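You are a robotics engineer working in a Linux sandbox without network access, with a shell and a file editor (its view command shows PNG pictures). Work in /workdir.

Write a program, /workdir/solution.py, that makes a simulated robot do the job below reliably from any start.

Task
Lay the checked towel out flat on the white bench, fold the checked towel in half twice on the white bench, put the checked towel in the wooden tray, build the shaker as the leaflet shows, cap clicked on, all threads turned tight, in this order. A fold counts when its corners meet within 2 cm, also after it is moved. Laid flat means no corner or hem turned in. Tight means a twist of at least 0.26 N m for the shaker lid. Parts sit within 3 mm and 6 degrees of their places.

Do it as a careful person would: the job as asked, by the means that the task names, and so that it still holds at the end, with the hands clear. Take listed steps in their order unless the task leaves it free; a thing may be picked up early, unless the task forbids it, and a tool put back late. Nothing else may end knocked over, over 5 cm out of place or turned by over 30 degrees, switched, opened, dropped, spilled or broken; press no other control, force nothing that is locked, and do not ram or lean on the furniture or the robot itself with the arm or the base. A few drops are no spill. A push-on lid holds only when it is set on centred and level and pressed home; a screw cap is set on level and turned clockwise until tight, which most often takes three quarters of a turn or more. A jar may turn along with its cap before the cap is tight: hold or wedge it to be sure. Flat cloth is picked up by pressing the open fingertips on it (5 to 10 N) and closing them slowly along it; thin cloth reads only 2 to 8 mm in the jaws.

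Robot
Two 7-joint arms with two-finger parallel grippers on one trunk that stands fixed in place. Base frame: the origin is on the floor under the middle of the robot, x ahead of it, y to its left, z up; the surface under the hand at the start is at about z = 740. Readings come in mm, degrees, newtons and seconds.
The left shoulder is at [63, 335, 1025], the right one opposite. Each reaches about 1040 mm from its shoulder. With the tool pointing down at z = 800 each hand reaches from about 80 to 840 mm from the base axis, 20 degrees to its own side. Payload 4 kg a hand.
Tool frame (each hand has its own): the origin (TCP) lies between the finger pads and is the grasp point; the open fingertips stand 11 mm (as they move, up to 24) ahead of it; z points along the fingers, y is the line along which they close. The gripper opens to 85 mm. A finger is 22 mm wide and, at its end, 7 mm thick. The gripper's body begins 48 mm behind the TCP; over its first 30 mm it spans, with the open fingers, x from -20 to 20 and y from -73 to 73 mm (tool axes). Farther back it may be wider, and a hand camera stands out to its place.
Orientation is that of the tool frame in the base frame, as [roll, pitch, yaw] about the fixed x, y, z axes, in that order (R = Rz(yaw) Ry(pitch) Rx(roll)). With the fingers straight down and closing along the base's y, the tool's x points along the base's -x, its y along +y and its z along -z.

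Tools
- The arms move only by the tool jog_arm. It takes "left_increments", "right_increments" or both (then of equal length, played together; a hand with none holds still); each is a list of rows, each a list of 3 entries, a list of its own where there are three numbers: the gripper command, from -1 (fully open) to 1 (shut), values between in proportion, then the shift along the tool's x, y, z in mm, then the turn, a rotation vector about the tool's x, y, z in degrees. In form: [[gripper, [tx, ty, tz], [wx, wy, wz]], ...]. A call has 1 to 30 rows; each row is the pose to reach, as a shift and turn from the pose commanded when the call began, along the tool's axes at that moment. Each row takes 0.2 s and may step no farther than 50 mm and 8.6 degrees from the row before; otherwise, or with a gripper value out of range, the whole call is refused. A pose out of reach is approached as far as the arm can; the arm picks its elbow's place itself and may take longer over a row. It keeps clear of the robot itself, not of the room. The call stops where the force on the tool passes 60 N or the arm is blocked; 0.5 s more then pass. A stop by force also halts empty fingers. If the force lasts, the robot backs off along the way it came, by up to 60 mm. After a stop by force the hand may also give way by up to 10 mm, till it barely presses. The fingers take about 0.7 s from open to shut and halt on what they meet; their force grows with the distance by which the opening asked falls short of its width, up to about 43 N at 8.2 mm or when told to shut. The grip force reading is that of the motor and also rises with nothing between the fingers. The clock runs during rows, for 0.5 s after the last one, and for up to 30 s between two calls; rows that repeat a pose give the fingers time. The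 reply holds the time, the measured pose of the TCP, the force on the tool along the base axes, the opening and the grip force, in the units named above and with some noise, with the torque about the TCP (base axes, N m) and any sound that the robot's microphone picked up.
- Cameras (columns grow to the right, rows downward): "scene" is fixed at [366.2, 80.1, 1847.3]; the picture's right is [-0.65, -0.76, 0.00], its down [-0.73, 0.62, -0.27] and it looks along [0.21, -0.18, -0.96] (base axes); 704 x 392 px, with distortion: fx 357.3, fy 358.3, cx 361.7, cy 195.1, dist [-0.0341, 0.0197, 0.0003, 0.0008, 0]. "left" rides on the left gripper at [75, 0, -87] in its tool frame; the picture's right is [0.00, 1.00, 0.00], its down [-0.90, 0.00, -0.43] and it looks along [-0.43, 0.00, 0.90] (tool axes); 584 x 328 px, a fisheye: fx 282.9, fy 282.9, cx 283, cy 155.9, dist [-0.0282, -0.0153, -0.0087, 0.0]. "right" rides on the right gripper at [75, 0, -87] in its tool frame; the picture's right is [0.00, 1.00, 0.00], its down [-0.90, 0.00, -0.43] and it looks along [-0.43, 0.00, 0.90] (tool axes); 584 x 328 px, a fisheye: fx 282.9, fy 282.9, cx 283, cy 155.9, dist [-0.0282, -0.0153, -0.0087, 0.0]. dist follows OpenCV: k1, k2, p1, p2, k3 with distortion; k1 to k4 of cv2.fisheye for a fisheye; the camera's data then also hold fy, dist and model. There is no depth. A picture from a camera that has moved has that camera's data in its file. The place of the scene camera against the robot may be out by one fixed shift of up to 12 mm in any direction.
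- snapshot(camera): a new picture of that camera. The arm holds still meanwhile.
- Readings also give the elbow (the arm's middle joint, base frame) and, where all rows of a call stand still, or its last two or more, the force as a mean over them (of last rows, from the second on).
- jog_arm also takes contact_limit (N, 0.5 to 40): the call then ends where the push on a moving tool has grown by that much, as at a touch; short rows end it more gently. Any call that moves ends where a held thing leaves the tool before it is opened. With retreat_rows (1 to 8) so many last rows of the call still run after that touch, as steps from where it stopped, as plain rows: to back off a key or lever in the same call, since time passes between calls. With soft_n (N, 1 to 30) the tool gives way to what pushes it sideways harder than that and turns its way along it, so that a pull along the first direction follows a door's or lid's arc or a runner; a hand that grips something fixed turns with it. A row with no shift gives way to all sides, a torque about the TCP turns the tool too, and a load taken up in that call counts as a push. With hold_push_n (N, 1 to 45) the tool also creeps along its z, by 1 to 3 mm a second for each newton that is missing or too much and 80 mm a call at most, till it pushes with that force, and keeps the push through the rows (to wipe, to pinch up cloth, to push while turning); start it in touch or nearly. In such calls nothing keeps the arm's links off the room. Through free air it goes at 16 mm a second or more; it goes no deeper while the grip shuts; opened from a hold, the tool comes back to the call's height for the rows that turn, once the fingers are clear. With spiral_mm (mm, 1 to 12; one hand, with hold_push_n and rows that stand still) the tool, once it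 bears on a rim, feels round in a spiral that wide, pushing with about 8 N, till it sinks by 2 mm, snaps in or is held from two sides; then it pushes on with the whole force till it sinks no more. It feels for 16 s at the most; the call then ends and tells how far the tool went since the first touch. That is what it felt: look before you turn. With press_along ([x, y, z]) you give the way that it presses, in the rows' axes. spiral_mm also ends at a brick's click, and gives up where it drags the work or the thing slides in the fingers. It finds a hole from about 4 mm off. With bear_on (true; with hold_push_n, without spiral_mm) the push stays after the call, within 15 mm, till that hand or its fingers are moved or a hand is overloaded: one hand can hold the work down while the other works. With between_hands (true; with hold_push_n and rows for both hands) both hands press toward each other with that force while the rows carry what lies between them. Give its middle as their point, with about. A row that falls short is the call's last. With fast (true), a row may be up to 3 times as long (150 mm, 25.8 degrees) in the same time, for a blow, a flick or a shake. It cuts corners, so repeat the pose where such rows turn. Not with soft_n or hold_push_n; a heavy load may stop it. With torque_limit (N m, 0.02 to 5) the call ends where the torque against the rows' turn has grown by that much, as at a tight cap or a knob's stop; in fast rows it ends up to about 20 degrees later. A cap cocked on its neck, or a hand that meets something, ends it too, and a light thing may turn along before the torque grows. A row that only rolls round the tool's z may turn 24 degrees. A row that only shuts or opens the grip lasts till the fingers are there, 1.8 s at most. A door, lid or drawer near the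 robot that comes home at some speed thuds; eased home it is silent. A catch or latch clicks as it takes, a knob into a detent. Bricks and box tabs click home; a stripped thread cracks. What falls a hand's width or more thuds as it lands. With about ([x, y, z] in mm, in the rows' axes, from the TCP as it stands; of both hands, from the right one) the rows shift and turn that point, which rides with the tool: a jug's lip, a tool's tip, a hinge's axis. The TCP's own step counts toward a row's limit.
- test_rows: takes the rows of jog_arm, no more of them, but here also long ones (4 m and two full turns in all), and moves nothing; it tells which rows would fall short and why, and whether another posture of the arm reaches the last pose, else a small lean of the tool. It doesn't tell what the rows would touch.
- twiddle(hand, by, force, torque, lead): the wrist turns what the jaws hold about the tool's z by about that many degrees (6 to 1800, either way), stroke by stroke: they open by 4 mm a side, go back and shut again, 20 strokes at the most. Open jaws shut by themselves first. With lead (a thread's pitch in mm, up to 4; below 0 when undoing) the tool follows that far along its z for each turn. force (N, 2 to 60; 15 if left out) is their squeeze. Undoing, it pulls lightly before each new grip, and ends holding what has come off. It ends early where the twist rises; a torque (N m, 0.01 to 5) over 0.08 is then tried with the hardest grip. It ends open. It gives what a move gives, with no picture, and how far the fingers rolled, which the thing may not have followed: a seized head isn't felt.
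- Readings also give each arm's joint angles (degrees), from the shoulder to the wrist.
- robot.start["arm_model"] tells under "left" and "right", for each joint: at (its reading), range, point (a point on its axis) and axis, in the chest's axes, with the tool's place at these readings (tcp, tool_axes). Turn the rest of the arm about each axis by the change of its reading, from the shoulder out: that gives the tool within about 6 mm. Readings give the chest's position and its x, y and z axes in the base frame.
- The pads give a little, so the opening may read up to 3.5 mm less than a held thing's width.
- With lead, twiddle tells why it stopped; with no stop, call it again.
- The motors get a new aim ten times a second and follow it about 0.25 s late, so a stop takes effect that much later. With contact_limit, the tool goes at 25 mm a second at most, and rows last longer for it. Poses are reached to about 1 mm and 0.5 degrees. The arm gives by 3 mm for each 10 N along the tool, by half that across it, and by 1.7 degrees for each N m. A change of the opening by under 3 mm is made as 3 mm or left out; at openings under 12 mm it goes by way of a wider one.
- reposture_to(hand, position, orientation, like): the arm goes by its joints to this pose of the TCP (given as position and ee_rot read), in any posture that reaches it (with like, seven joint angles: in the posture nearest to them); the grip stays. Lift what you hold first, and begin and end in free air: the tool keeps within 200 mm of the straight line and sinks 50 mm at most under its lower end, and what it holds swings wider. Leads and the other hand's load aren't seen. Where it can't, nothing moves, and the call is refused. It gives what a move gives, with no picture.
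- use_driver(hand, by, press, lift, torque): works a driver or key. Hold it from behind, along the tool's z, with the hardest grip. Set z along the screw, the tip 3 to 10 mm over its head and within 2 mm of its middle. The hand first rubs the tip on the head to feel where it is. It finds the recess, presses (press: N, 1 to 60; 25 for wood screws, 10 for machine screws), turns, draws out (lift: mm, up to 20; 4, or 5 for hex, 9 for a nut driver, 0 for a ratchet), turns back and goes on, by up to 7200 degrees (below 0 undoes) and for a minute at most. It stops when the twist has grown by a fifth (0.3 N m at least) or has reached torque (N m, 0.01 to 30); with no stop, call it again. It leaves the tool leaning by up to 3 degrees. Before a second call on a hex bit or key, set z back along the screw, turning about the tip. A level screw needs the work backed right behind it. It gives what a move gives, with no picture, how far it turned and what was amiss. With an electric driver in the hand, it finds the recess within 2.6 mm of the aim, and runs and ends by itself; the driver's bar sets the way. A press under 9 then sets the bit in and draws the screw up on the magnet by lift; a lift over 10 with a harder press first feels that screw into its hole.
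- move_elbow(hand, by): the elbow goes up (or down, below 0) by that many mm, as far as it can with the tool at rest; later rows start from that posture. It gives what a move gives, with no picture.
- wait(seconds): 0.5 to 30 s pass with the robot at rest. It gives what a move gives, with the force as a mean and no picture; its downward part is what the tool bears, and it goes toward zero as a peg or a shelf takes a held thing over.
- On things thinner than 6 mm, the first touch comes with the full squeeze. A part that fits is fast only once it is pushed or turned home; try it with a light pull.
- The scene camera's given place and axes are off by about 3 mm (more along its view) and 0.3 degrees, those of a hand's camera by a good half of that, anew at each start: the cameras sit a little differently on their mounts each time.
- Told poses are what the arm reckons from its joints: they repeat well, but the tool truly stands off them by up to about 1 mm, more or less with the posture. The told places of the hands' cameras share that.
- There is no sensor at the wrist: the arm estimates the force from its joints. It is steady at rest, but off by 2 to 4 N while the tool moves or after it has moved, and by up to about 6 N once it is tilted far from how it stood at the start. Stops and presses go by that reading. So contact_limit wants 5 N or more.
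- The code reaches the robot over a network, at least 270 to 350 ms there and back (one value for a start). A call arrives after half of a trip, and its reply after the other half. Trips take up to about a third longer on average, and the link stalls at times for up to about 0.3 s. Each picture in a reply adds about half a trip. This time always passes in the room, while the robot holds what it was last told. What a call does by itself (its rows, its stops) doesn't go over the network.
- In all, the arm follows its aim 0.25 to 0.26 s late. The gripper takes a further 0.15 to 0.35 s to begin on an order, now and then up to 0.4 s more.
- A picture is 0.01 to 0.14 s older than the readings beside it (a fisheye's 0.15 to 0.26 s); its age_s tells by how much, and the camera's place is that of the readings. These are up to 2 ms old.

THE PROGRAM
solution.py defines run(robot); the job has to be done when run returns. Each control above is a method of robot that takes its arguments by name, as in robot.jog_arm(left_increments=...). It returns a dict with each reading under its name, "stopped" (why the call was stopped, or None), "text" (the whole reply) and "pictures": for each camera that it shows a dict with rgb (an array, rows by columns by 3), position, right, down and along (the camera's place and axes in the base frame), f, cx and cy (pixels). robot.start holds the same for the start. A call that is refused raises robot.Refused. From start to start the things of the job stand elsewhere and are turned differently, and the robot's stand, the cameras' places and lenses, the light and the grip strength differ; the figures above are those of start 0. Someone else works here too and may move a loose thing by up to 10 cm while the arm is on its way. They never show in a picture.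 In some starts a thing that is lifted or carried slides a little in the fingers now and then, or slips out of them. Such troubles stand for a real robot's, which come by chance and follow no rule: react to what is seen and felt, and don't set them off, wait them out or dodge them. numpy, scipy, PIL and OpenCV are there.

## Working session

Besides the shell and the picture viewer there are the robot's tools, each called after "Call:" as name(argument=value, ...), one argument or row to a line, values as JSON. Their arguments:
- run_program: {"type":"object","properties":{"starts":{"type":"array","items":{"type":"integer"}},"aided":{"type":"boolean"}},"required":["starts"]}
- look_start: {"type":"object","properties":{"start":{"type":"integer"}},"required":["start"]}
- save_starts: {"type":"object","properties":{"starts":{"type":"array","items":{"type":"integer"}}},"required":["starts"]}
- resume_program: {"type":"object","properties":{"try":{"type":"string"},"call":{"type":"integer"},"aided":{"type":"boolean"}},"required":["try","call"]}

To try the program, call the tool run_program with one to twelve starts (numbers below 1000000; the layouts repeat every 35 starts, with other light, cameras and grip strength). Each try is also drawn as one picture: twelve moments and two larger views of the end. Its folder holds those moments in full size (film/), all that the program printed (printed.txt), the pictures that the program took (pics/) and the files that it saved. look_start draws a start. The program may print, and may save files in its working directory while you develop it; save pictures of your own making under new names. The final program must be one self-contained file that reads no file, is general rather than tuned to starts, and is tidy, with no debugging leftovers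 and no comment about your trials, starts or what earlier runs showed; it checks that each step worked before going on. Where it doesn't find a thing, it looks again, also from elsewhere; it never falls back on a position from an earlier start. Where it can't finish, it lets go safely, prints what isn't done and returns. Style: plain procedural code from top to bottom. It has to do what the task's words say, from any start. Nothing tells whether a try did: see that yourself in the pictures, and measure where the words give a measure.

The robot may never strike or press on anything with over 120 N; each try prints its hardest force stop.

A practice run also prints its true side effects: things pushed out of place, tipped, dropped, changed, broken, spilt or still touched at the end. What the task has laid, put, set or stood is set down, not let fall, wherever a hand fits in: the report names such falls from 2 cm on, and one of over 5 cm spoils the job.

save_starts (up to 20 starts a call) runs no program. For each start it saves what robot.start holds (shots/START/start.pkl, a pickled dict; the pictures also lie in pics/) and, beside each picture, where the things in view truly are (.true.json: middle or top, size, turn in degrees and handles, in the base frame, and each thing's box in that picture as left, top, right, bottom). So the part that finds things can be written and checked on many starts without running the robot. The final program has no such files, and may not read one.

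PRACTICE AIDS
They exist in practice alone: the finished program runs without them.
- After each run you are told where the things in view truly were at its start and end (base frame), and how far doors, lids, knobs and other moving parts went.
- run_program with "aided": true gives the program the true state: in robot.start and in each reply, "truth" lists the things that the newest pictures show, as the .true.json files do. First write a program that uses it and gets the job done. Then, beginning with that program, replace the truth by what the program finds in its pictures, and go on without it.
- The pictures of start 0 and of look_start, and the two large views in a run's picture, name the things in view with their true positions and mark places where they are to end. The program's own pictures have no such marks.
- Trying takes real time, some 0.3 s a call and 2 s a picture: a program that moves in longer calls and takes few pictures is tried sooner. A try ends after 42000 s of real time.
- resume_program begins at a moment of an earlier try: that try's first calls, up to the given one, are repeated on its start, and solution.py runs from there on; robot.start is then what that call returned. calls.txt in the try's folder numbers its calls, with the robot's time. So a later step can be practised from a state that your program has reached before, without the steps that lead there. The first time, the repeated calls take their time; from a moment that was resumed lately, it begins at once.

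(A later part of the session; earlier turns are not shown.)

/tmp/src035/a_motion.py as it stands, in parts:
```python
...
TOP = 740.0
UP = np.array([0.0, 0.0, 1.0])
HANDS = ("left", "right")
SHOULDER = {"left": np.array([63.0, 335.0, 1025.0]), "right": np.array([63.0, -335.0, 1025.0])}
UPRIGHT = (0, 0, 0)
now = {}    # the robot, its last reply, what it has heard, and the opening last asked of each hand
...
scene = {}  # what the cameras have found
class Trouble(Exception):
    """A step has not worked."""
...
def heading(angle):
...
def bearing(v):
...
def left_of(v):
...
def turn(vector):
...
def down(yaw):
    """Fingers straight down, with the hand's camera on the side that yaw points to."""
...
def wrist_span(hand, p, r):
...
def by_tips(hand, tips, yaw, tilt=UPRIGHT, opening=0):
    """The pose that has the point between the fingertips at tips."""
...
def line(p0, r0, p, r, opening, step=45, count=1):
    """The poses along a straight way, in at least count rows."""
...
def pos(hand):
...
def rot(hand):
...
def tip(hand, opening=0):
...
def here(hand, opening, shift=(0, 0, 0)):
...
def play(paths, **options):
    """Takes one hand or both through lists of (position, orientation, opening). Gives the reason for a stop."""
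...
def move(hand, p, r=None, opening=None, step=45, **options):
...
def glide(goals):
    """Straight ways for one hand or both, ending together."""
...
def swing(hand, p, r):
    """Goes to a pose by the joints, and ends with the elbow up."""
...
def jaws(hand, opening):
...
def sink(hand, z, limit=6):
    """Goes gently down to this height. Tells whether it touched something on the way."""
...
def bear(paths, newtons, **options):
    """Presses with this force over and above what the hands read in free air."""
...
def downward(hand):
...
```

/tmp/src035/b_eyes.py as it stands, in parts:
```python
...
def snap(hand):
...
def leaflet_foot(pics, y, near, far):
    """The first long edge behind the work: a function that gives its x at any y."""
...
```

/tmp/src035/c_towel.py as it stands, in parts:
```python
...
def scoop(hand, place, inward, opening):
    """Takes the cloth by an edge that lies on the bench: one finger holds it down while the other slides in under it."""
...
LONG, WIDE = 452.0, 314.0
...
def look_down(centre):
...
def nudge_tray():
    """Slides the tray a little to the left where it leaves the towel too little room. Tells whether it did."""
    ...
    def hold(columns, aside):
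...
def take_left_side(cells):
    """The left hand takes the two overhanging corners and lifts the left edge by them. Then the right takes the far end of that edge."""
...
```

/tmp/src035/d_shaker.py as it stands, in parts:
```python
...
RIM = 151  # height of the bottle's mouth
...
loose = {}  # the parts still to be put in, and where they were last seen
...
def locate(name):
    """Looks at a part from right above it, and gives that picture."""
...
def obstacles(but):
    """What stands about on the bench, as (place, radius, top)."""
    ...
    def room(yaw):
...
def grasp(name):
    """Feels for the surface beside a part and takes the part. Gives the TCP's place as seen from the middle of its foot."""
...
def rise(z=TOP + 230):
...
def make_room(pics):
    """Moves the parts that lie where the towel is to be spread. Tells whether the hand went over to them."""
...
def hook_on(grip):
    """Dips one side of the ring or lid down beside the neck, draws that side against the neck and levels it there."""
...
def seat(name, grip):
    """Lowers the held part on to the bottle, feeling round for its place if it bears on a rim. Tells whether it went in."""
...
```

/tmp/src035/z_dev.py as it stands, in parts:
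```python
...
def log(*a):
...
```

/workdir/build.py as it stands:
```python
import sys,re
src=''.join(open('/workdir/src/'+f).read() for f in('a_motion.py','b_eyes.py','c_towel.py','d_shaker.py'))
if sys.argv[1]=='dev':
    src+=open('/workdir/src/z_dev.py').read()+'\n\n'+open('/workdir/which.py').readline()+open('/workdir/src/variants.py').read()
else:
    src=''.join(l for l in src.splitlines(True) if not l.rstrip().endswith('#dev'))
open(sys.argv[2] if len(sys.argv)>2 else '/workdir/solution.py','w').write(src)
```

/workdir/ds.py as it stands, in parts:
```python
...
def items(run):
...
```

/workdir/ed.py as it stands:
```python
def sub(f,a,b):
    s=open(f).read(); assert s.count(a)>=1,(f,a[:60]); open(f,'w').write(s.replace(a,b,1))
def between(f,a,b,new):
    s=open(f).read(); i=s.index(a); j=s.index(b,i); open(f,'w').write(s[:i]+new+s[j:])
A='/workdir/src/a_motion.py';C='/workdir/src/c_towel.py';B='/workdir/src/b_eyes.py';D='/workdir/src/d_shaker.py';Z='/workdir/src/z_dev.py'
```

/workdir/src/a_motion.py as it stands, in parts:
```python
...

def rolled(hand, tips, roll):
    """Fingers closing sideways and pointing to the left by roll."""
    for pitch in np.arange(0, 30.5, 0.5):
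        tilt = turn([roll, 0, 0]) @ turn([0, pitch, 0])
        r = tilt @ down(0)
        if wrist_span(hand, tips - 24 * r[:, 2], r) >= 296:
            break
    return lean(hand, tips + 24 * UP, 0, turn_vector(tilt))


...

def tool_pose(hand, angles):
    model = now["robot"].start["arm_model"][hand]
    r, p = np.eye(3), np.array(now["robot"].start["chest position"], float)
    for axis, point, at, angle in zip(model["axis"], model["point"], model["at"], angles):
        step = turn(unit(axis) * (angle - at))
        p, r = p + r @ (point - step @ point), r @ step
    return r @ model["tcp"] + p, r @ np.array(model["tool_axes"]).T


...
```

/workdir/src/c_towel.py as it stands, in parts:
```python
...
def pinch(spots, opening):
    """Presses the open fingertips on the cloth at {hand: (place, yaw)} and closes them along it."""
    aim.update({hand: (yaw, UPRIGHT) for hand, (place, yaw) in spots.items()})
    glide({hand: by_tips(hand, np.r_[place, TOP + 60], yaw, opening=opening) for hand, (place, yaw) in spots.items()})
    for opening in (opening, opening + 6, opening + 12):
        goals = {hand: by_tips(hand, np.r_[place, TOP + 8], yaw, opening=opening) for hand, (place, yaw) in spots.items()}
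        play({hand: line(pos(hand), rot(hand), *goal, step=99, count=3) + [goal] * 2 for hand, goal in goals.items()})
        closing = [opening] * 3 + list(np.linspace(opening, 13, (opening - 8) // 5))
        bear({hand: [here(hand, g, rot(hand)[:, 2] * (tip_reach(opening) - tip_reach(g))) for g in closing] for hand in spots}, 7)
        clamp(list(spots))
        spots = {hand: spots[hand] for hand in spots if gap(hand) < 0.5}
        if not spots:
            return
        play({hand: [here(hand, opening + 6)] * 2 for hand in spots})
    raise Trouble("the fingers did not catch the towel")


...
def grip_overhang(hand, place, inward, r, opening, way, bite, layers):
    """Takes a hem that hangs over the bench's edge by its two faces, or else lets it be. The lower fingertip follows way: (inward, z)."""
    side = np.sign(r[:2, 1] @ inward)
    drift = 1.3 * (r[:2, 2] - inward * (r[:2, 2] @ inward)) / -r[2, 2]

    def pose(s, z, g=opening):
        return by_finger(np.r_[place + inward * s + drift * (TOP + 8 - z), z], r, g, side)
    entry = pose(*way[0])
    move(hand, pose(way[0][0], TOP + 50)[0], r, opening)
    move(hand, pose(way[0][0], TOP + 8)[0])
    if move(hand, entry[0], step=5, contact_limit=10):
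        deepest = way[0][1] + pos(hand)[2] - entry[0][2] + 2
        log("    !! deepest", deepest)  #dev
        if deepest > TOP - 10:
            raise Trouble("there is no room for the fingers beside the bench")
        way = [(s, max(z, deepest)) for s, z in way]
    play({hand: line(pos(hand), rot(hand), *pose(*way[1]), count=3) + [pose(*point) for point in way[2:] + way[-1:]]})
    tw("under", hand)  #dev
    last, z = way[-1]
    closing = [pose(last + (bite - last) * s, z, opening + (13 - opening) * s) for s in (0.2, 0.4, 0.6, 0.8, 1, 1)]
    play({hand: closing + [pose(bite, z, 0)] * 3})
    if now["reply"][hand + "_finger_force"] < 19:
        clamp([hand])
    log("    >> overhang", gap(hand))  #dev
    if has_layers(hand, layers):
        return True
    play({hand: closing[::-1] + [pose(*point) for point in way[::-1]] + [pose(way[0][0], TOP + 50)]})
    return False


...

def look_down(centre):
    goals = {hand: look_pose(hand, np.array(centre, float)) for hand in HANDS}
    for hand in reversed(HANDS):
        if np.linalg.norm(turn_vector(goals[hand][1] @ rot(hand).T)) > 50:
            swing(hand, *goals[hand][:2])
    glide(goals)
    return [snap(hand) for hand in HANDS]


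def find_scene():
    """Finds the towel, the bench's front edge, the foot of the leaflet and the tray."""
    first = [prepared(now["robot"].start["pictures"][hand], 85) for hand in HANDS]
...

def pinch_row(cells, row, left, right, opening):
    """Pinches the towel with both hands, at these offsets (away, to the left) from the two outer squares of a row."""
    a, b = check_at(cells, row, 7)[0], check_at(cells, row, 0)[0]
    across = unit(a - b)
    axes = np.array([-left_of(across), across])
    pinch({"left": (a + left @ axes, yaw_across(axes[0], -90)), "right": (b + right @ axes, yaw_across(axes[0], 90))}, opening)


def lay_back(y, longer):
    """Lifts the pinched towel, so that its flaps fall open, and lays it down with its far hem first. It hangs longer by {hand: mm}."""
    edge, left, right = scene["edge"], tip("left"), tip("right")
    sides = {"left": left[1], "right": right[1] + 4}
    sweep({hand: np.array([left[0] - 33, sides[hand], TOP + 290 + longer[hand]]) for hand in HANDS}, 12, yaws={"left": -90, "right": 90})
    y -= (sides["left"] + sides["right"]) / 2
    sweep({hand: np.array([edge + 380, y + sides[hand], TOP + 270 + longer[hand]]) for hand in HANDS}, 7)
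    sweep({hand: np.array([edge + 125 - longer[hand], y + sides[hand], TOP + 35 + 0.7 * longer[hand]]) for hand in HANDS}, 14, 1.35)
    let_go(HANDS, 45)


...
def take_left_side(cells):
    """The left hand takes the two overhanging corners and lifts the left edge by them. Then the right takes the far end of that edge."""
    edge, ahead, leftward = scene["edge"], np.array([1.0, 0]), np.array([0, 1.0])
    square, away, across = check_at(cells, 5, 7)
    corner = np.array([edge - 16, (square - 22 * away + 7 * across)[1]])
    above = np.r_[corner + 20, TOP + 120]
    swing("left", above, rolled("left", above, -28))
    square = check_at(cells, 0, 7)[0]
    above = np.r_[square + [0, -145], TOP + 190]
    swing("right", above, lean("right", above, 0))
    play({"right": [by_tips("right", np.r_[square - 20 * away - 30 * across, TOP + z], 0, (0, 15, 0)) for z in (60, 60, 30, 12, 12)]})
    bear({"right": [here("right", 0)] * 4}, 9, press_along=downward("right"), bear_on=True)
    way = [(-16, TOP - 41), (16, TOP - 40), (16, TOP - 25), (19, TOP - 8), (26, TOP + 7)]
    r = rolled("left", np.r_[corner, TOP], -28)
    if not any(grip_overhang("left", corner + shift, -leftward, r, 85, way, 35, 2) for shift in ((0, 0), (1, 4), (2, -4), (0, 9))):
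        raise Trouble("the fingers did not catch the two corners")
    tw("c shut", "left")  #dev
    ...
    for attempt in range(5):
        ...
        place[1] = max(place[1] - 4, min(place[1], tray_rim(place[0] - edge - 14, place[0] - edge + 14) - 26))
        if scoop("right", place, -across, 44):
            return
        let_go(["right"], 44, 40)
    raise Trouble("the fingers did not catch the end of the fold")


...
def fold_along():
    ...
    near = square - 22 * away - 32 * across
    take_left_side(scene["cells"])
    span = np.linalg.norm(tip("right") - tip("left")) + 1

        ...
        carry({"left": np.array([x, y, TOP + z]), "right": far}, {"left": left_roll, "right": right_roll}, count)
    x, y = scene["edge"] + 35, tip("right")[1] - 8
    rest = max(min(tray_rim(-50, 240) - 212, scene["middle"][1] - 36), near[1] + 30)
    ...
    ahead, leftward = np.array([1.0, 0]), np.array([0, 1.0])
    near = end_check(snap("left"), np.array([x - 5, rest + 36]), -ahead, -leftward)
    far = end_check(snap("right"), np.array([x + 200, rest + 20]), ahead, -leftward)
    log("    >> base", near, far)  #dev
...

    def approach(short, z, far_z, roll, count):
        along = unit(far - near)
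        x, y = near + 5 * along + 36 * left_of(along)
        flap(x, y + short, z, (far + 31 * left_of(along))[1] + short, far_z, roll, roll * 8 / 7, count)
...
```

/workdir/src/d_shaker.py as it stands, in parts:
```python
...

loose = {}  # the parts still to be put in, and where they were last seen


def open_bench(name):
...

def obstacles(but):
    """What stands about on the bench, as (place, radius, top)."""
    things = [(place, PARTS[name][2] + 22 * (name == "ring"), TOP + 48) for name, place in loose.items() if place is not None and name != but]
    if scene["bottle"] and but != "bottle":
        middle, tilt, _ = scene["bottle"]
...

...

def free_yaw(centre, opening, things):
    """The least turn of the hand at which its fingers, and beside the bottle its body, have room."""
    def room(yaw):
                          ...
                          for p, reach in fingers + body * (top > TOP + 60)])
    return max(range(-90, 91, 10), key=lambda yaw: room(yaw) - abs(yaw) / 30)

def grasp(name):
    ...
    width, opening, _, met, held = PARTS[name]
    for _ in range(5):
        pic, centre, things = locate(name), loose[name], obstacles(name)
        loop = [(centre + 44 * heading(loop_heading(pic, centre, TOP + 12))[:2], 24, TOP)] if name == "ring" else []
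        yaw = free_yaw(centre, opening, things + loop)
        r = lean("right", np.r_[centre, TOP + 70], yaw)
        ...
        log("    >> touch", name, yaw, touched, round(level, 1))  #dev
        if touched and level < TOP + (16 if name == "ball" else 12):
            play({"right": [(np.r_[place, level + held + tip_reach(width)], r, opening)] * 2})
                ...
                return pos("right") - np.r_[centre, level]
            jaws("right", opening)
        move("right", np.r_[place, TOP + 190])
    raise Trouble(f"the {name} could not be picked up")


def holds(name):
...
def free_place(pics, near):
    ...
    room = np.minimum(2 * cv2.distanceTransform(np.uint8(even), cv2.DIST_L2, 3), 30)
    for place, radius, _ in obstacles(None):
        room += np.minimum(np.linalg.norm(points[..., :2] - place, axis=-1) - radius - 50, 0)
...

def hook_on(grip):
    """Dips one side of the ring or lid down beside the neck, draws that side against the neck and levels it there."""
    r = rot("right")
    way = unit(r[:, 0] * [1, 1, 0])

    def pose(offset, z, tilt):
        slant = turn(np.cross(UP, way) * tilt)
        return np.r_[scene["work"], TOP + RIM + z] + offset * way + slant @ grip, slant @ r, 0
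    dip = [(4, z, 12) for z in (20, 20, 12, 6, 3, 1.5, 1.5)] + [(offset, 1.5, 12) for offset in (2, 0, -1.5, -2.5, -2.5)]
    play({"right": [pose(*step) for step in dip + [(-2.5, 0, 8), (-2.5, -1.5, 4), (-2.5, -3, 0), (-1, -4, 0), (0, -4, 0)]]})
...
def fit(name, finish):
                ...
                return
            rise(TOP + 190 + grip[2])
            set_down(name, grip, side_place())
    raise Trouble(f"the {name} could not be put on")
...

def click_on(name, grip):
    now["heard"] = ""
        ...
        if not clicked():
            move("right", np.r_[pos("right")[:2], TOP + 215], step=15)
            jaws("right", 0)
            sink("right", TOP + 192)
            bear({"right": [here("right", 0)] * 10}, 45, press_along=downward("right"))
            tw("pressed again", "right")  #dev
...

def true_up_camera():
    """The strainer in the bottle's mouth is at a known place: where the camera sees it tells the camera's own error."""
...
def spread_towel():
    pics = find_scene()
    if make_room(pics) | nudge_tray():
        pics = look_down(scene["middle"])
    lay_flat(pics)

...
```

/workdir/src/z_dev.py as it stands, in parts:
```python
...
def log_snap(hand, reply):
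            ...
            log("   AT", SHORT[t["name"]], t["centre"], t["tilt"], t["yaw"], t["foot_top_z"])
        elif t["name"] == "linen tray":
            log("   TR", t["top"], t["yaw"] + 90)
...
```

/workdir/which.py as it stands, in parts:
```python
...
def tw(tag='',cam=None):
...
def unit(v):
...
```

View /workdir/start0/pics/000_scene.png

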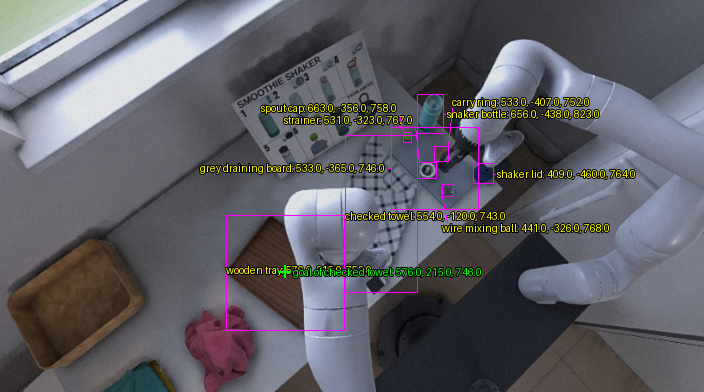

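```bash
cd /workdir; cat > /tmp/ed36.py <<'E'
import sys; sys.path.insert(0,'/workdir')
from ed import *
# --- motion
sub(A,'''def rolled(hand, tips, roll):
    """Fingers closing sideways and pointing to the left by roll."""
    for pitch in np.arange(0, 30.5, 0.5):''','''def level_tilt(hand, tips, yaw):
    """The least tilt with which the hand reaches this place while its two fingertips stay level."""
    tilts = [heading(yaw + 90) * angle for angle in sorted(range(-15, 16), key=abs)]
    return next((tilt for tilt in tilts if wrist_span(hand, tips + 24 * UP, turn(tilt) @ down(yaw)) < 719), UPRIGHT)


def rolled(hand, tips, roll, least_pitch=0):
    """Fingers closing sideways and pointing to the left by roll."""
    for pitch in np.arange(least_pitch, 30.5, 0.5):''')
sub(A,'''def tool_pose(hand, angles):''','''def jaws_first(path):
    """The fingers follow an order later than the arm does, so they get theirs two rows early."""
    return [(p, r, later[2]) for (p, r, _), later in zip(path, path[2:] + path[-1:] * 2)]


def tool_pose(hand, angles):''')
# --- towel
sub(C,'''    glide({hand: by_tips(hand, np.r_[place, TOP + 60], yaw, opening=opening) for hand, (place, yaw) in spots.items()})
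    for opening in (opening, opening + 6, opening + 12):
        goals = {hand: by_tips(hand, np.r_[place, TOP + 8], yaw, opening=opening) for hand, (place, yaw) in spots.items()}
''','''    tilts = {hand: level_tilt(hand, np.r_[place, TOP + 8], yaw) for hand, (place, yaw) in spots.items()}
    log("    >> tilts", {hand: round(float(np.linalg.norm(t))) for hand, t in tilts.items()})  #dev
    glide({hand: by_tips(hand, np.r_[place, TOP + 60], yaw, tilts[hand], opening) for hand, (place, yaw) in spots.items()})
    for opening in (opening, opening + 6, opening + 12):
        goals = {hand: by_tips(hand, np.r_[place, TOP + 8], yaw, tilts[hand], opening) for hand, (place, yaw) in spots.items()}
''')
sub(C,'''for s in (0.2, 0.4, 0.6, 0.8, 1, 1)]
    play({hand: closing + [pose(bite, z, 0)] * 3})''','''for s in np.linspace(0, 1, 13)]
    play({hand: jaws_first(closing) + [pose(bite, z, 0)] * 3})''')
sub(C,'''    play({hand: closing[::-1] + [pose(*point) for point in way[::-1]] + [pose(way[0][0], TOP + 50)]})''',
'''    tw("missed", hand)  #dev
    play({hand: jaws_first(closing[::-1]) + [pose(*point) for point in way[-1:] + way[::-1]] + [pose(way[0][0], TOP + 50)]})''')
sub(C,'''    edge, left, right = scene["edge"], tip("left"), tip("right")
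    sides = {"left": left[1], "right": right[1] + 4}
''','''    near = min(scene["edge"], math.sqrt(700 ** 2 - (SHOULDER["left"][1] - y - 135) ** 2) - 237)
    left, right = tip("left"), tip("right")
    sides = {"left": left[1], "right": right[1] + 4}
''')
sub(C,"np.array([edge + 380, y + sides[hand]","np.array([near + 380, y + sides[hand]")
sub(C,"np.array([edge + 125 - longer[hand], y","np.array([near + 125 - longer[hand], y")
sub(C,'''    """The left hand takes the two overhanging corners and lifts the left edge by them. Then the right takes the far end of that edge."""''',
'''    """The left hand takes the two overhanging corners and lifts the left edge by them. Then the right takes the far end of that edge.
    Gives how far ahead of the corners the left fingertips hold."""''')
sub(C,'''swing("left", above, rolled("left", above, -28))''','''swing("left", above, rolled("left", above, -28, 12))''')
sub(C,'''r = rolled("left", np.r_[corner, TOP], -28)''','''r = rolled("left", np.r_[corner, TOP], -28, 12)''')
sub(C,'''        if scoop("right", place, -across, 44):
            return
''','''        if scoop("right", place, -across, 44):
            return -40 * r[0, 2]
''')
sub(C,'''    take_left_side(scene["cells"])
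''','''    inset = take_left_side(scene["cells"])
''')
sub(C,'''x, y = scene["edge"] + 35, tip("right")[1] - 8''','''x, y = scene["edge"] + 27 + inset, tip("right")[1] - 8''')
sub(C,"np.array([x - 5, rest + 36])",'np.array([scene["edge"] + 30, rest + 36])')
sub(C,"np.array([x + 200, rest + 20])",'np.array([scene["edge"] + 235, rest + 20])')
sub(C,"x, y = near + 5 * along + 36 * left_of(along)","x, y = near + inset * along + 36 * left_of(along)")
sub(C,'''def pinch_row(cells''','''def nudge_leaflet():
    """Slides the leaflet a little back where it leaves the towel too little room. Tells whether it did."""
    ys = {"left": scene["middle"][1] + 130, "right": scene["middle"][1] - 130}
    need = {hand: min(36, scene["edge"] + LONG - 5 - scene["foot"](y)) for hand, y in ys.items()}
    log("    >> leaflet", need)  #dev
    if max(need.values()) < 18:
        return False
    look_down(scene["middle"])
    pose = lambda hand, s, z: by_tips(hand, np.array([scene["foot"](ys[hand]) - 7 + s, ys[hand], TOP + z]), -90 if hand == "left" else 90)
    play({hand: [pose(hand, -40, 90), pose(hand, -14, 30), pose(hand, -14, 9), pose(hand, -14, 9)] for hand in HANDS})
    tw("leaflet", "left")  #dev
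    play({hand: line(pos(hand), rot(hand), *pose(hand, need[hand], 9), count=10) for hand in HANDS}, contact_limit=12)
    tw("leaflet pushed", "left")  #dev
    play({hand: [here(hand, 0, shift) for shift in ((-10, 0, 8), (-50, 0, 90))] for hand in HANDS})
    return True


def pinch_row(cells''')
# --- shaker
sub(D,'''def obstacles(but):''','''def obstacles(*but):''')
sub(D,'''if place is not None and name != but]
    if scene["bottle"] and but != "bottle":''','''if place is not None and name not in but]
    if scene["bottle"] and "bottle" not in but:''')
sub(D,"obstacles(None)","obstacles()")
sub(D,'''def free_yaw(centre, opening, things):
    """The least turn of the hand at which its fingers, and beside the bottle its body, have room."""''',
'''def free_yaw(centre, opening, things, tried):
    """The least turn of the hand, away from those tried, at which its fingers, and beside the bottle its body, have room."""''')
sub(D,"key=lambda yaw: room(yaw) - abs(yaw) / 30)","key=lambda yaw: room(yaw) - abs(yaw) / 30 - sum(9 * heading(yaw - t)[0] ** 16 for t in tried))")
sub(D,'''    for _ in range(5):
        pic, centre, things = locate(name), loose[name], obstacles(name)
''','''    tried = []
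    for _ in range(6):
        pic, centre, things = locate(name), loose[name], obstacles(name, "ring" if name == "ball" else None)
''')
sub(D,"yaw = free_yaw(centre, opening, things + loop)","yaw = free_yaw(centre, opening, things + loop, tried)")
sub(D,'''(16 if name == "ball" else 12):''','''(19 if name == "ball" else 12):''')
sub(D,'''            jaws("right", opening)
        move("right", np.r_[place, TOP + 190])
''','''            jaws("right", opening)
        else:
            tried.append(yaw)
        move("right", np.r_[place, TOP + 190])
''')
sub(D,'''    r = rot("right")
    way = unit(r[:, 0] * [1, 1, 0])

    def pose(offset, z, tilt):
        slant = turn(np.cross(UP, way) * tilt)
        return np.r_[scene["work"], TOP + RIM + z] + offset * way + slant @ grip, slant @ r, 0
''','''    r = rot("right")

    def pose(offset, z, tilt):
        slant = turn([0, tilt, 0]) @ turn(UP * -bearing(r[:, 0]))
        return np.r_[scene["work"] + [offset, aside], TOP + RIM + z] + slant @ grip, slant @ r, 0
''')
sub(D,"def hook_on(grip):","def hook_on(grip, aside):")
sub(D,'''        hook_on(grip)
''','''        hook_on(grip, (0, 1.5, -1.5, 3, -3)[misses[name] % 5])
''')
sub(D,'''            rise(TOP + 190 + grip[2])
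            set_down''','''            misses[name] += 1
            rise(TOP + 190 + grip[2])
            set_down''')
sub(D,'''    for _ in range(5):
        grip = grasp(name)
        if name in''','''    misses[name] = 0
    for _ in range(7):
        grip = grasp(name)
        if name in''')
sub(D,'''were last seen
''','''were last seen
misses = {}  # how often a part would not go on
''')
between(D,"def click_on(","def true_up_camera",'''def clicked():
    return bool(re.search("snap|click", now["heard"]))


def press_cap():
    """Presses on the cap with the shut fingertips, by steps up to 54 N, and gives way to what pushes them aside."""
    move("right", np.r_[scene["work"], TOP + 220], step=15)
    jaws("right", 0)
    sink("right", TOP + 192)
    step = -6 * UP
    for _ in range(6):
        play({"right": [here("right", 0, step * s) for s in (0.35, 0.7, 1, 1, 1)]})
        step = 0.2 * (now["reply"]["right_force"] - 54 * UP)
        if clicked():
            break
    tw("pressed again", "right")  #dev
    move("right", pos("right") + 25 * UP, step=5)


def click_on(name, grip):
    now["heard"] = ""
    if not seat(name, grip):
        return False
    bear({"right": [here("right", 0)] * 10}, 45, press_along=downward("right"))
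    tw("pressed", "right")  #dev
    jaws("right", 40)
    for _ in range(3):
        if not clicked():
            move("right", np.r_[pos("right")[:2], TOP + 220], step=15)
            press_cap()
    if not clicked():
        raise Trouble("the cap was not heard to click")
    return True


''')
sub(D,'''    move("right", np.r_[scene["work"], TOP + 220], step=15)
    jaws("right", 0)
    sink("right", TOP + 192)
    step''','''    move("right", np.r_[pos("right")[:2], TOP + 215], step=15)
    jaws("right", 0)
    sink("right", TOP + 192)
    step''')
sub(D,'''            move("right", np.r_[pos("right")[:2], TOP + 220], step=15)
            press_cap()''','''            press_cap()''')
sub(D,'''    if make_room(pics) | nudge_tray():
        pics = look_down(scene["middle"])
''','''    if make_room(pics) | nudge_tray() | nudge_leaflet():
        pics = look_down(scene["middle"])
        scene["foot"] = leaflet_foot(pics, scene["middle"][1], scene["edge"] + 385, scene["edge"] + 560)
        log("    >> foot", [round(scene["foot"](scene["middle"][1] + y)) for y in (-156, 156)])  #dev
''')
sub(Z,'''        elif t["name"] == "linen tray":''','''        elif t["name"] == "shaker leaflet":
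            log("   LF", t["centre"], t["yaw"], t["tilt"])
        elif t["name"] == "linen tray":''')
E
python3 /tmp/ed36.py && python3 build.py dev && python3 /tmp/names.py; grep -n "bear\|pressed\|click\|snap" runs/035_start1034/calls.txt | tail -8; tail -14 runs/035_start1034/calls.txt | cut -c1-260; cat mkwhich.py; head -c 300 which.py
```

```text
unused line opening
unused rows_to p0
unused rows_to r0
unused play done
unused loop_heading centre
unused loop_heading z
unused loop_heading a
unused bottle_misfit circle
unused bottle_pose allowed
unused bottle_pose ends
unused bottle_pose way
unused lattice right
unused lattice far
unused leaflet_foot pics
unused hem_reach u
unused hem_reach w
unused hem_reach k
unused end_check guess
unused pinch closing
unused pinch place
unused let_go opening
unused let_go rise
unused grip_overhang last
unused slide_off way
unused slide_off opening
unused slide_off tips
unused slide_off r
unused look_down centre
unused tray_rim centre
unused tray_rim angle
unused nudge_leaflet pose
unused lay_back longer
unused lay_back near
unused lambda x
unused lambda z
unused lambda way
unused slid_by outer
unused packet_corner across
unused push_on by
unused put_in_tray tips
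unused put_in_tray side
unused lowest outline
unused room across
unused room fingers
unused room body
unused bring r
unused bring things
unused hook_on pose
unused drop_in name
unused press_cap step
unused let_go_safely ahead
unused log_reply control
unused globals {'run'}
1812 lines, longest 4913
172:172 424.0 s snapshot
184:184 457.1 s snapshot
194:194 481.0 s snapshot
202:202 497.8 s snapshot
204:204 500.5 s snapshot
214:214 523.1 s snapshot
227:227 619.8 s snapshot
237:237 643.4 s snapshot
249 673.7 s jog_arm
250 675.2 s jog_arm
251 676.3 s jog_arm
252 677.8 s jog_arm
253 680.6 s jog_arm
254 682.1 s jog_arm
255 683.1 s jog_arm
256 684.6 s jog_arm
257 687.4 s jog_arm
258 688.8 s jog_arm
259 690.3 s jog_arm
260 692.1 s jog_arm
261 693.8 s jog_arm
262 695.7 s jog_arm
import pickle,glob,re
tab={}
for f in glob.glob('/workdir/shots/*/start.pkl'):
    s=int(f.split('/')[-2]);st=pickle.load(open(f,'rb'));tab[s]=[float(v) for v in st['left_position'][:2]+st['right_position'][:2]+list(st['pictures']['scene']['position'])+list(st['pictures']['right']['position'])+list(st['pictures']['left']['position'])]
s=open('/workdir/which.py').read()
s='TAB='+repr(tab)+'''
def which(robot):
    st=robot.start
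    v=np.array(st['left_position'][:2]+st['right_position'][:2]+list(st['pictures']['scene']['position'])+list(st['pictures']['right']['position'])+list(st['pictures']['left']['position']))
    return min(TAB,key=lambda s:np.linalg.norm(np.array(TAB[s])-v))
'''+s[s.index('def tru('):]
open('/workdir/which.py','w').write(s)
for s in (13,48,83,118): print(s,tab[s])
TAB={3: [458.6, 39.6, 439.6, -319.6, 286.5, -81.1, 1806.8, 365.5, -319.3, 1221.8, 383.4, 38.1, 1241.5], 83: [452.1, 84.0, 455.4, -297.4, 276.9, 184.7, 1847.9, 379.1, -298.2, 1189.0, 376.2, 85.9, 1196.6], 106: [452.9, 77.6, 396.0, -234.2, 401.2, -282.0, 1819.9, 321.4, -233.2, 1191.2, 379.0, 76.0, 121
```

```bash
cd /workdir; grep -n "jaws_first\|level_tilt\|nudge_leaflet\|press_cap\|misses\|inset" src/*.py | cut -c1-170; sed -n '/^def hook_on/,/^def drop_in/p' src/d_shaker.py; sed -n '/^def clicked/,/^def true_up/p' src/d_shaker.py; ls shots | tr '\n' ' '
```

```text
src/a_motion.py:91:def level_tilt(hand, tips, yaw):
src/a_motion.py:114:def jaws_first(path):
src/c_towel.py:17:    tilts = {hand: level_tilt(hand, np.r_[place, TOP + 8], yaw) for hand, (place, yaw) in spots.items()}
src/c_towel.py:104:    play({hand: jaws_first(closing) + [pose(bite, z, 0)] * 3})
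src/c_towel.py:111:    play({hand: jaws_first(closing[::-1]) + [pose(*point) for point in way[-1:] + way[::-1]] + [pose(way[0][0], TOP + 50)]})
src/c_towel.py:212:def nudge_leaflet():
src/c_towel.py:417:    inset = take_left_side(scene["cells"])
src/c_towel.py:423:    x, y = scene["edge"] + 27 + inset, tip("right")[1] - 8
src/c_towel.py:441:        x, y = near + inset * along + 36 * left_of(along)
src/d_shaker.py:15:misses = {}  # how often a part would not go on
src/d_shaker.py:347:        hook_on(grip, (0, 1.5, -1.5, 3, -3)[misses[name] % 5])
src/d_shaker.py:362:    misses[name] = 0
src/d_shaker.py:372:            misses[name] += 1
src/d_shaker.py:419:def press_cap():
src/d_shaker.py:443:            press_cap()
src/d_shaker.py:475:    if make_room(pics) | nudge_tray() | nudge_leaflet():
def hook_on(grip, aside):
    """Dips one side of the ring or lid down beside the neck, draws that side against the neck and levels it there."""
    r = rot("right")

    def pose(offset, z, tilt):
        slant = turn([0, tilt, 0]) @ turn(UP * -bearing(r[:, 0]))
        return np.r_[scene["work"] + [offset, aside], TOP + RIM + z] + slant @ grip, slant @ r, 0
    dip = [(4, z, 12) for z in (20, 20, 12, 6, 3, 1.5, 1.5)] + [(offset, 1.5, 12) for offset in (2, 0, -1.5, -2.5, -2.5)]
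    play({"right": [pose(*step) for step in dip + [(-2.5, 0, 8), (-2.5, -1.5, 4), (-2.5, -3, 0), (-1, -4, 0), (0, -4, 0)]]})


def seat(name, grip):
    """Lowers the held part on to the bottle, feeling round for its place if it bears on a rim. Tells whether it went in."""
    height, slack, spirals = SEATS[name]
    if name in ("ring", "lid"):
        hook_on(grip, (0, 1.5, -1.5, 3, -3)[misses[name] % 5])
        log("    >> hooked", now["reply"]["right_force"])  #dev
    for spiral in (*spirals, 0):
        sink("right", TOP + height + grip[2] - 6)
        log("    >> seat", name, round(pos("right")[2] - grip[2], 1), ((pos("right") - grip)[:2] - scene["work"]).round(1))  #dev
        tw("seat " + name, "right")  #dev
        if pos("right")[2] - grip[2] < TOP + height + slack:
            return holds(name)
        if spiral and holds(name):
            bear({"right": [here("right", 0)] * 3}, 10, spiral_mm=spiral, press_along=downward("right"))
    return False


def fit(name, finish):
    """Fetches a part, brings it over the bottle and finishes it there. The lid and the cap are first set level on the bench."""
    misses[name] = 0
    for _ in range(7):
        grip = grasp(name)
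        if name in ("lid", "cap") and np.linalg.norm(loose[name] - side_place()) > 20:
            set_down(name, grip, side_place())
        elif bring(name, grip, scene["work"]):
            if finish(name, grip):
                del loose[name]
                rise()
                return
            misses[name] += 1
            rise(TOP + 190 + grip[2])
            set_down(name, grip, side_place())
    raise Trouble(f"the {name} could not be put on")


def drop_in(name, grip):
def clicked():
    return bool(re.search("snap|click", now["heard"]))


def press_cap():
    """Presses on the cap with the shut fingertips, by steps up to 54 N, and gives way to what pushes them aside."""
    move("right", np.r_[pos("right")[:2], TOP + 215], step=15)
    jaws("right", 0)
    sink("right", TOP + 192)
    step = -6 * UP
    for _ in range(6):
        play({"right": [here("right", 0, step * s) for s in (0.35, 0.7, 1, 1, 1)]})
        step = 0.2 * (now["reply"]["right_force"] - 54 * UP)
        if clicked():
            break
    tw("pressed again", "right")  #dev
    move("right", pos("right") + 25 * UP, step=5)


def click_on(name, grip):
    now["heard"] = ""
    if not seat(name, grip):
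        return False
    bear({"right": [here("right", 0)] * 10}, 45, press_along=downward("right"))
    tw("pressed", "right")  #dev
    jaws("right", 40)
    for _ in range(3):
        if not clicked():
            press_cap()
    if not clicked():
        raise Trouble("the cap was not heard to click")
    return True


def true_up_camera():
0 1 10 106 107 11 118 12 13 14 141 142 15 153 16 17 18 188 19 2 20 21 22 223 23 24 25 26 27 28 29 3 30 31 32 33 34 36 37 4 48 5 6 7 71 72 8 83 9 
```

Call:
save_starts(
  starts=[1023,1034,1035,1041,1045,1046,1048,1049],
)

```text
shots/1023: start.pkl, pics/000_scene.true.json, pics/000_right.true.json, pics/000_left.true.json
shots/1034: start.pkl, pics/000_scene.true.json, pics/000_right.true.json, pics/000_left.true.json
shots/1035: start.pkl, pics/000_scene.true.json, pics/000_right.true.json, pics/000_left.true.json
shots/1041: start.pkl, pics/000_scene.true.json, pics/000_right.true.json, pics/000_left.true.json
shots/1045: start.pkl, pics/000_scene.true.json, pics/000_right.true.json, pics/000_left.true.json
shots/1046: start.pkl, pics/000_scene.true.json, pics/000_right.true.json, pics/000_left.true.json
shots/1048: start.pkl, pics/000_scene.true.json, pics/000_right.true.json, pics/000_left.true.json
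shots/1049: start.pkl, pics/000_scene.true.json, pics/000_right.true.json, pics/000_left.true.json
```

```bash
cd /workdir; cat > /tmp/ed36b.py <<'E'
import sys; sys.path.insert(0,'/workdir')
from ed import *
sub(C,'''def look_down(centre):
    goals''','''def hover(centre):
    goals''')
sub(C,'''    glide(goals)
    return [snap(hand) for hand in HANDS]''','''    glide(goals)


def look_down(centre):
    hover(centre)
    return [snap(hand) for hand in HANDS]''')
sub(C,'''scene["middle"][1] + 130, "right": scene["middle"][1] - 130}''','''scene["middle"][1] + 140, "right": scene["middle"][1] - 140}''')
sub(C,'''min(36, scene["edge"] + LONG - 5 - scene["foot"](y)) for''','''np.clip(scene["edge"] + LONG - 5 - scene["foot"](y), -14, 36) for''')
sub(C,'''    look_down(scene["middle"])
    pose = lambda hand''','''    hover(scene["middle"])
    pose = lambda hand''')
E
python3 /tmp/ed36b.py; python3 mkwhich.py >/dev/null
cat > src/variants.py <<'E'
CAP = 1e9
TOWEL_ONLY = True
VARIANTS = {s: dict(SKIP=True, TOWEL_ONLY=False) for s in (1034, 1046, 1048, 20)}
E
python3 build.py dev; cat mock2.py | head -60; timeout 500 python3 mock2.py towel runs/029_start20 2>&1 | tail -15; timeout 500 python3 mock2.py shaker runs/027_start21 2>&1 | tail
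```

```text
import sys,os,pickle,json,numpy as np,importlib.util,traceback,warnings
sys.path.insert(0,'/workdir')
from scipy.spatial.transform import Rotation as Rot
from lib0 import loadpic,truth
import ds
from mock import balls,clear,Refused
class Mock:
    Refused=Refused
    def __init__(s,start,m,runs):
        s.m=m;s.start=pickle.load(open(f'/workdir/shots/{start}/start.pkl','rb'));s.r={k:v for k,v in s.start.items() if k not in('pictures','arm_model')}
        s.r['text']='';s.r['stopped']=None;s.I=[d for r in runs for d in ds.items(r)];s.k={}
    def st(s): return [f.name for f in traceback.extract_stack()]
    def where(s): return [f.name+str(f.lineno) for f in traceback.extract_stack()[:-2] if f.name not in('play','move','call','ik','jog_arm')][-3:]
    def ik(s,h):
        p=np.array(s.r[h+'_position']);r=Rot.from_euler('xyz',s.r[h+'_ee_rot'],degrees=True).as_matrix()
        w=s.m.wrist_span(h,p,r)
        if not 262<w<724: print('  reach?',h,np.round(p),round(w),s.where())
    def jog_arm(s,left_increments=None,right_increments=None,**kw):
        json.dumps([left_increments,right_increments,kw]);s.r['stopped']=None;s.r['text']='';S=s.st()
        if left_increments and right_increments: assert len(left_increments)==len(right_increments)
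        cur={h:(np.array(s.r[h+'_position']),Rot.from_euler('xyz',s.r[h+'_ee_rot'],degrees=True)) for h in('left','right')};best=999
        for k in range(len(left_increments or right_increments)):
            B=[]
            for h,rows in(('left',left_increments),('right',right_increments)):
                p,r=cur[h];g=s.r[h+'_finger_gap']
                if rows: p,r,g=p+r.apply(rows[k][1]),r*Rot.from_rotvec(rows[k][2],degrees=True),(1-rows[k][0])*42.5
                B.append(balls(p,r.as_matrix(),g))
            best=min(best,clear(*B))
        if best<25: print('  CLOSE',round(best),s.where())
        for h,rows in(('left',left_increments),('right',right_increments)):
            if not rows: continue
            assert len(rows)<=30
            p,r=cur[h];t0,w0=np.zeros(3),Rot.identity()
            for g,t,w in rows:
                W=Rot.from_rotvec(w,degrees=True);d=(w0.inv()*W).as_rotvec(degrees=True)
                if np.linalg.norm(t-t0)>50 or np.linalg.norm(d)>8.6: print('  REFUSED',h,np.linalg.norm(t-t0),d,s.where())
                t0,w0=np.array(t),W
            q=p+r.apply(t0)
            if 'sink' in S and 'drop_in' not in S: q[2]+=10 if 'grasp' in S else 6;s.r['stopped']='stopped in row 3 (right hand): the force on the tool changed by as much as was asked'
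            if 'click_on' in S and 'hold_push_n' in kw: s.r['text']='heard: snap'
            s.r[h+'_position']=list(q);s.r[h+'_ee_rot']=list((r*w0).as_euler('xyz',degrees=True))
            g=(1-g)*42.5
            if g<1:
                g=3.0 if "put_in_tray" not in S else 4.5
                fr=[f for f,_ in traceback.walk_stack(None) if 'name' in f.f_locals and f.f_locals['name'] in s.m.PARTS]
                if fr: g=s.m.PARTS[fr[0].f_locals['name']][0]
                if 'stand_bottle' in S: g=60
            s.r[h+'_finger_gap']=g;s.r[h+'_finger_force']=30;s.ik(h)
        s.r['t']+=0.2*len(left_increments or right_increments)+0.9
        return dict(s.r)
    def reposture_to(s,hand,position,orientation,like=None):
        json.dumps([position,orientation,like]);s.r['stopped']=None
        s.r['t']+=1+np.abs(np.array(like)-s.r[hand+'_joint angles']).max()/20;s.r[hand+'_joint angles']=like
        e=np.linalg.norm(s.m.tool_pose(hand,like)[0]-position)
        if e>3: print('  ik miss',e,s.where())
        s.r[hand+'_position']=position;s.r[hand+'_ee_rot']=orientation;s.ik(hand);return dict(s.r)
    def move_elbow(s,**k): return dict(s.r)
    def twiddle(s,**k): json.dumps(k);return dict(s.r,text='fingers rolled: 700.0',stopped='the twist at the wrist rose to the torque asked for')
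    def snapshot(s,camera):
        s.r['t']+=0.6;tag=s.m.DEV['tag'];I=s.I;S=s.st();d=None
TROUBLE skipped
EXC m.Trouble: the bottle could not be stood up and held
ok t 329
  CLOSE 23 ['fit1518', 'drop_in1531', 'jaws225']
  CLOSE 11 ['set_on1536', 'seat1500', 'sink230']
  CLOSE -4 ['fit1518', 'set_on1538', 'jaws225']
  CLOSE 17 ['build_shaker1614', 'fit1520', 'rise1321']
  CLOSE 11 ['fit1518', 'screw_on1558', 'jaws225']
ok t 241
```

```bash
cd /workdir; cp src/variants.py /tmp/var36.py; printf 'CAP = 1e9\nTOWEL_ONLY = True\nVARIANTS = {}\n' > src/variants.py; python3 build.py dev; timeout 550 python3 mock2.py towel runs/029_start20 2>&1 | tail -15; grep ">>" log.txt | head -30; cp /tmp/var36.py src/variants.py; python3 build.py dev; rm -rf /tmp/src036; cp -r src /tmp/src036
```

```text
  CLOSE 24 ['take_left_side988', 'scoop664', 'bear236']
  CLOSE 24 ['take_left_side988', 'scoop665', 'clamp594']
  CLOSE 25 ['fold_along1016', 'flap1013', 'carry953']
TROUBLE the towel does not lie well inside the tray
ok t 262grep: log.txt: No such file or directory
```

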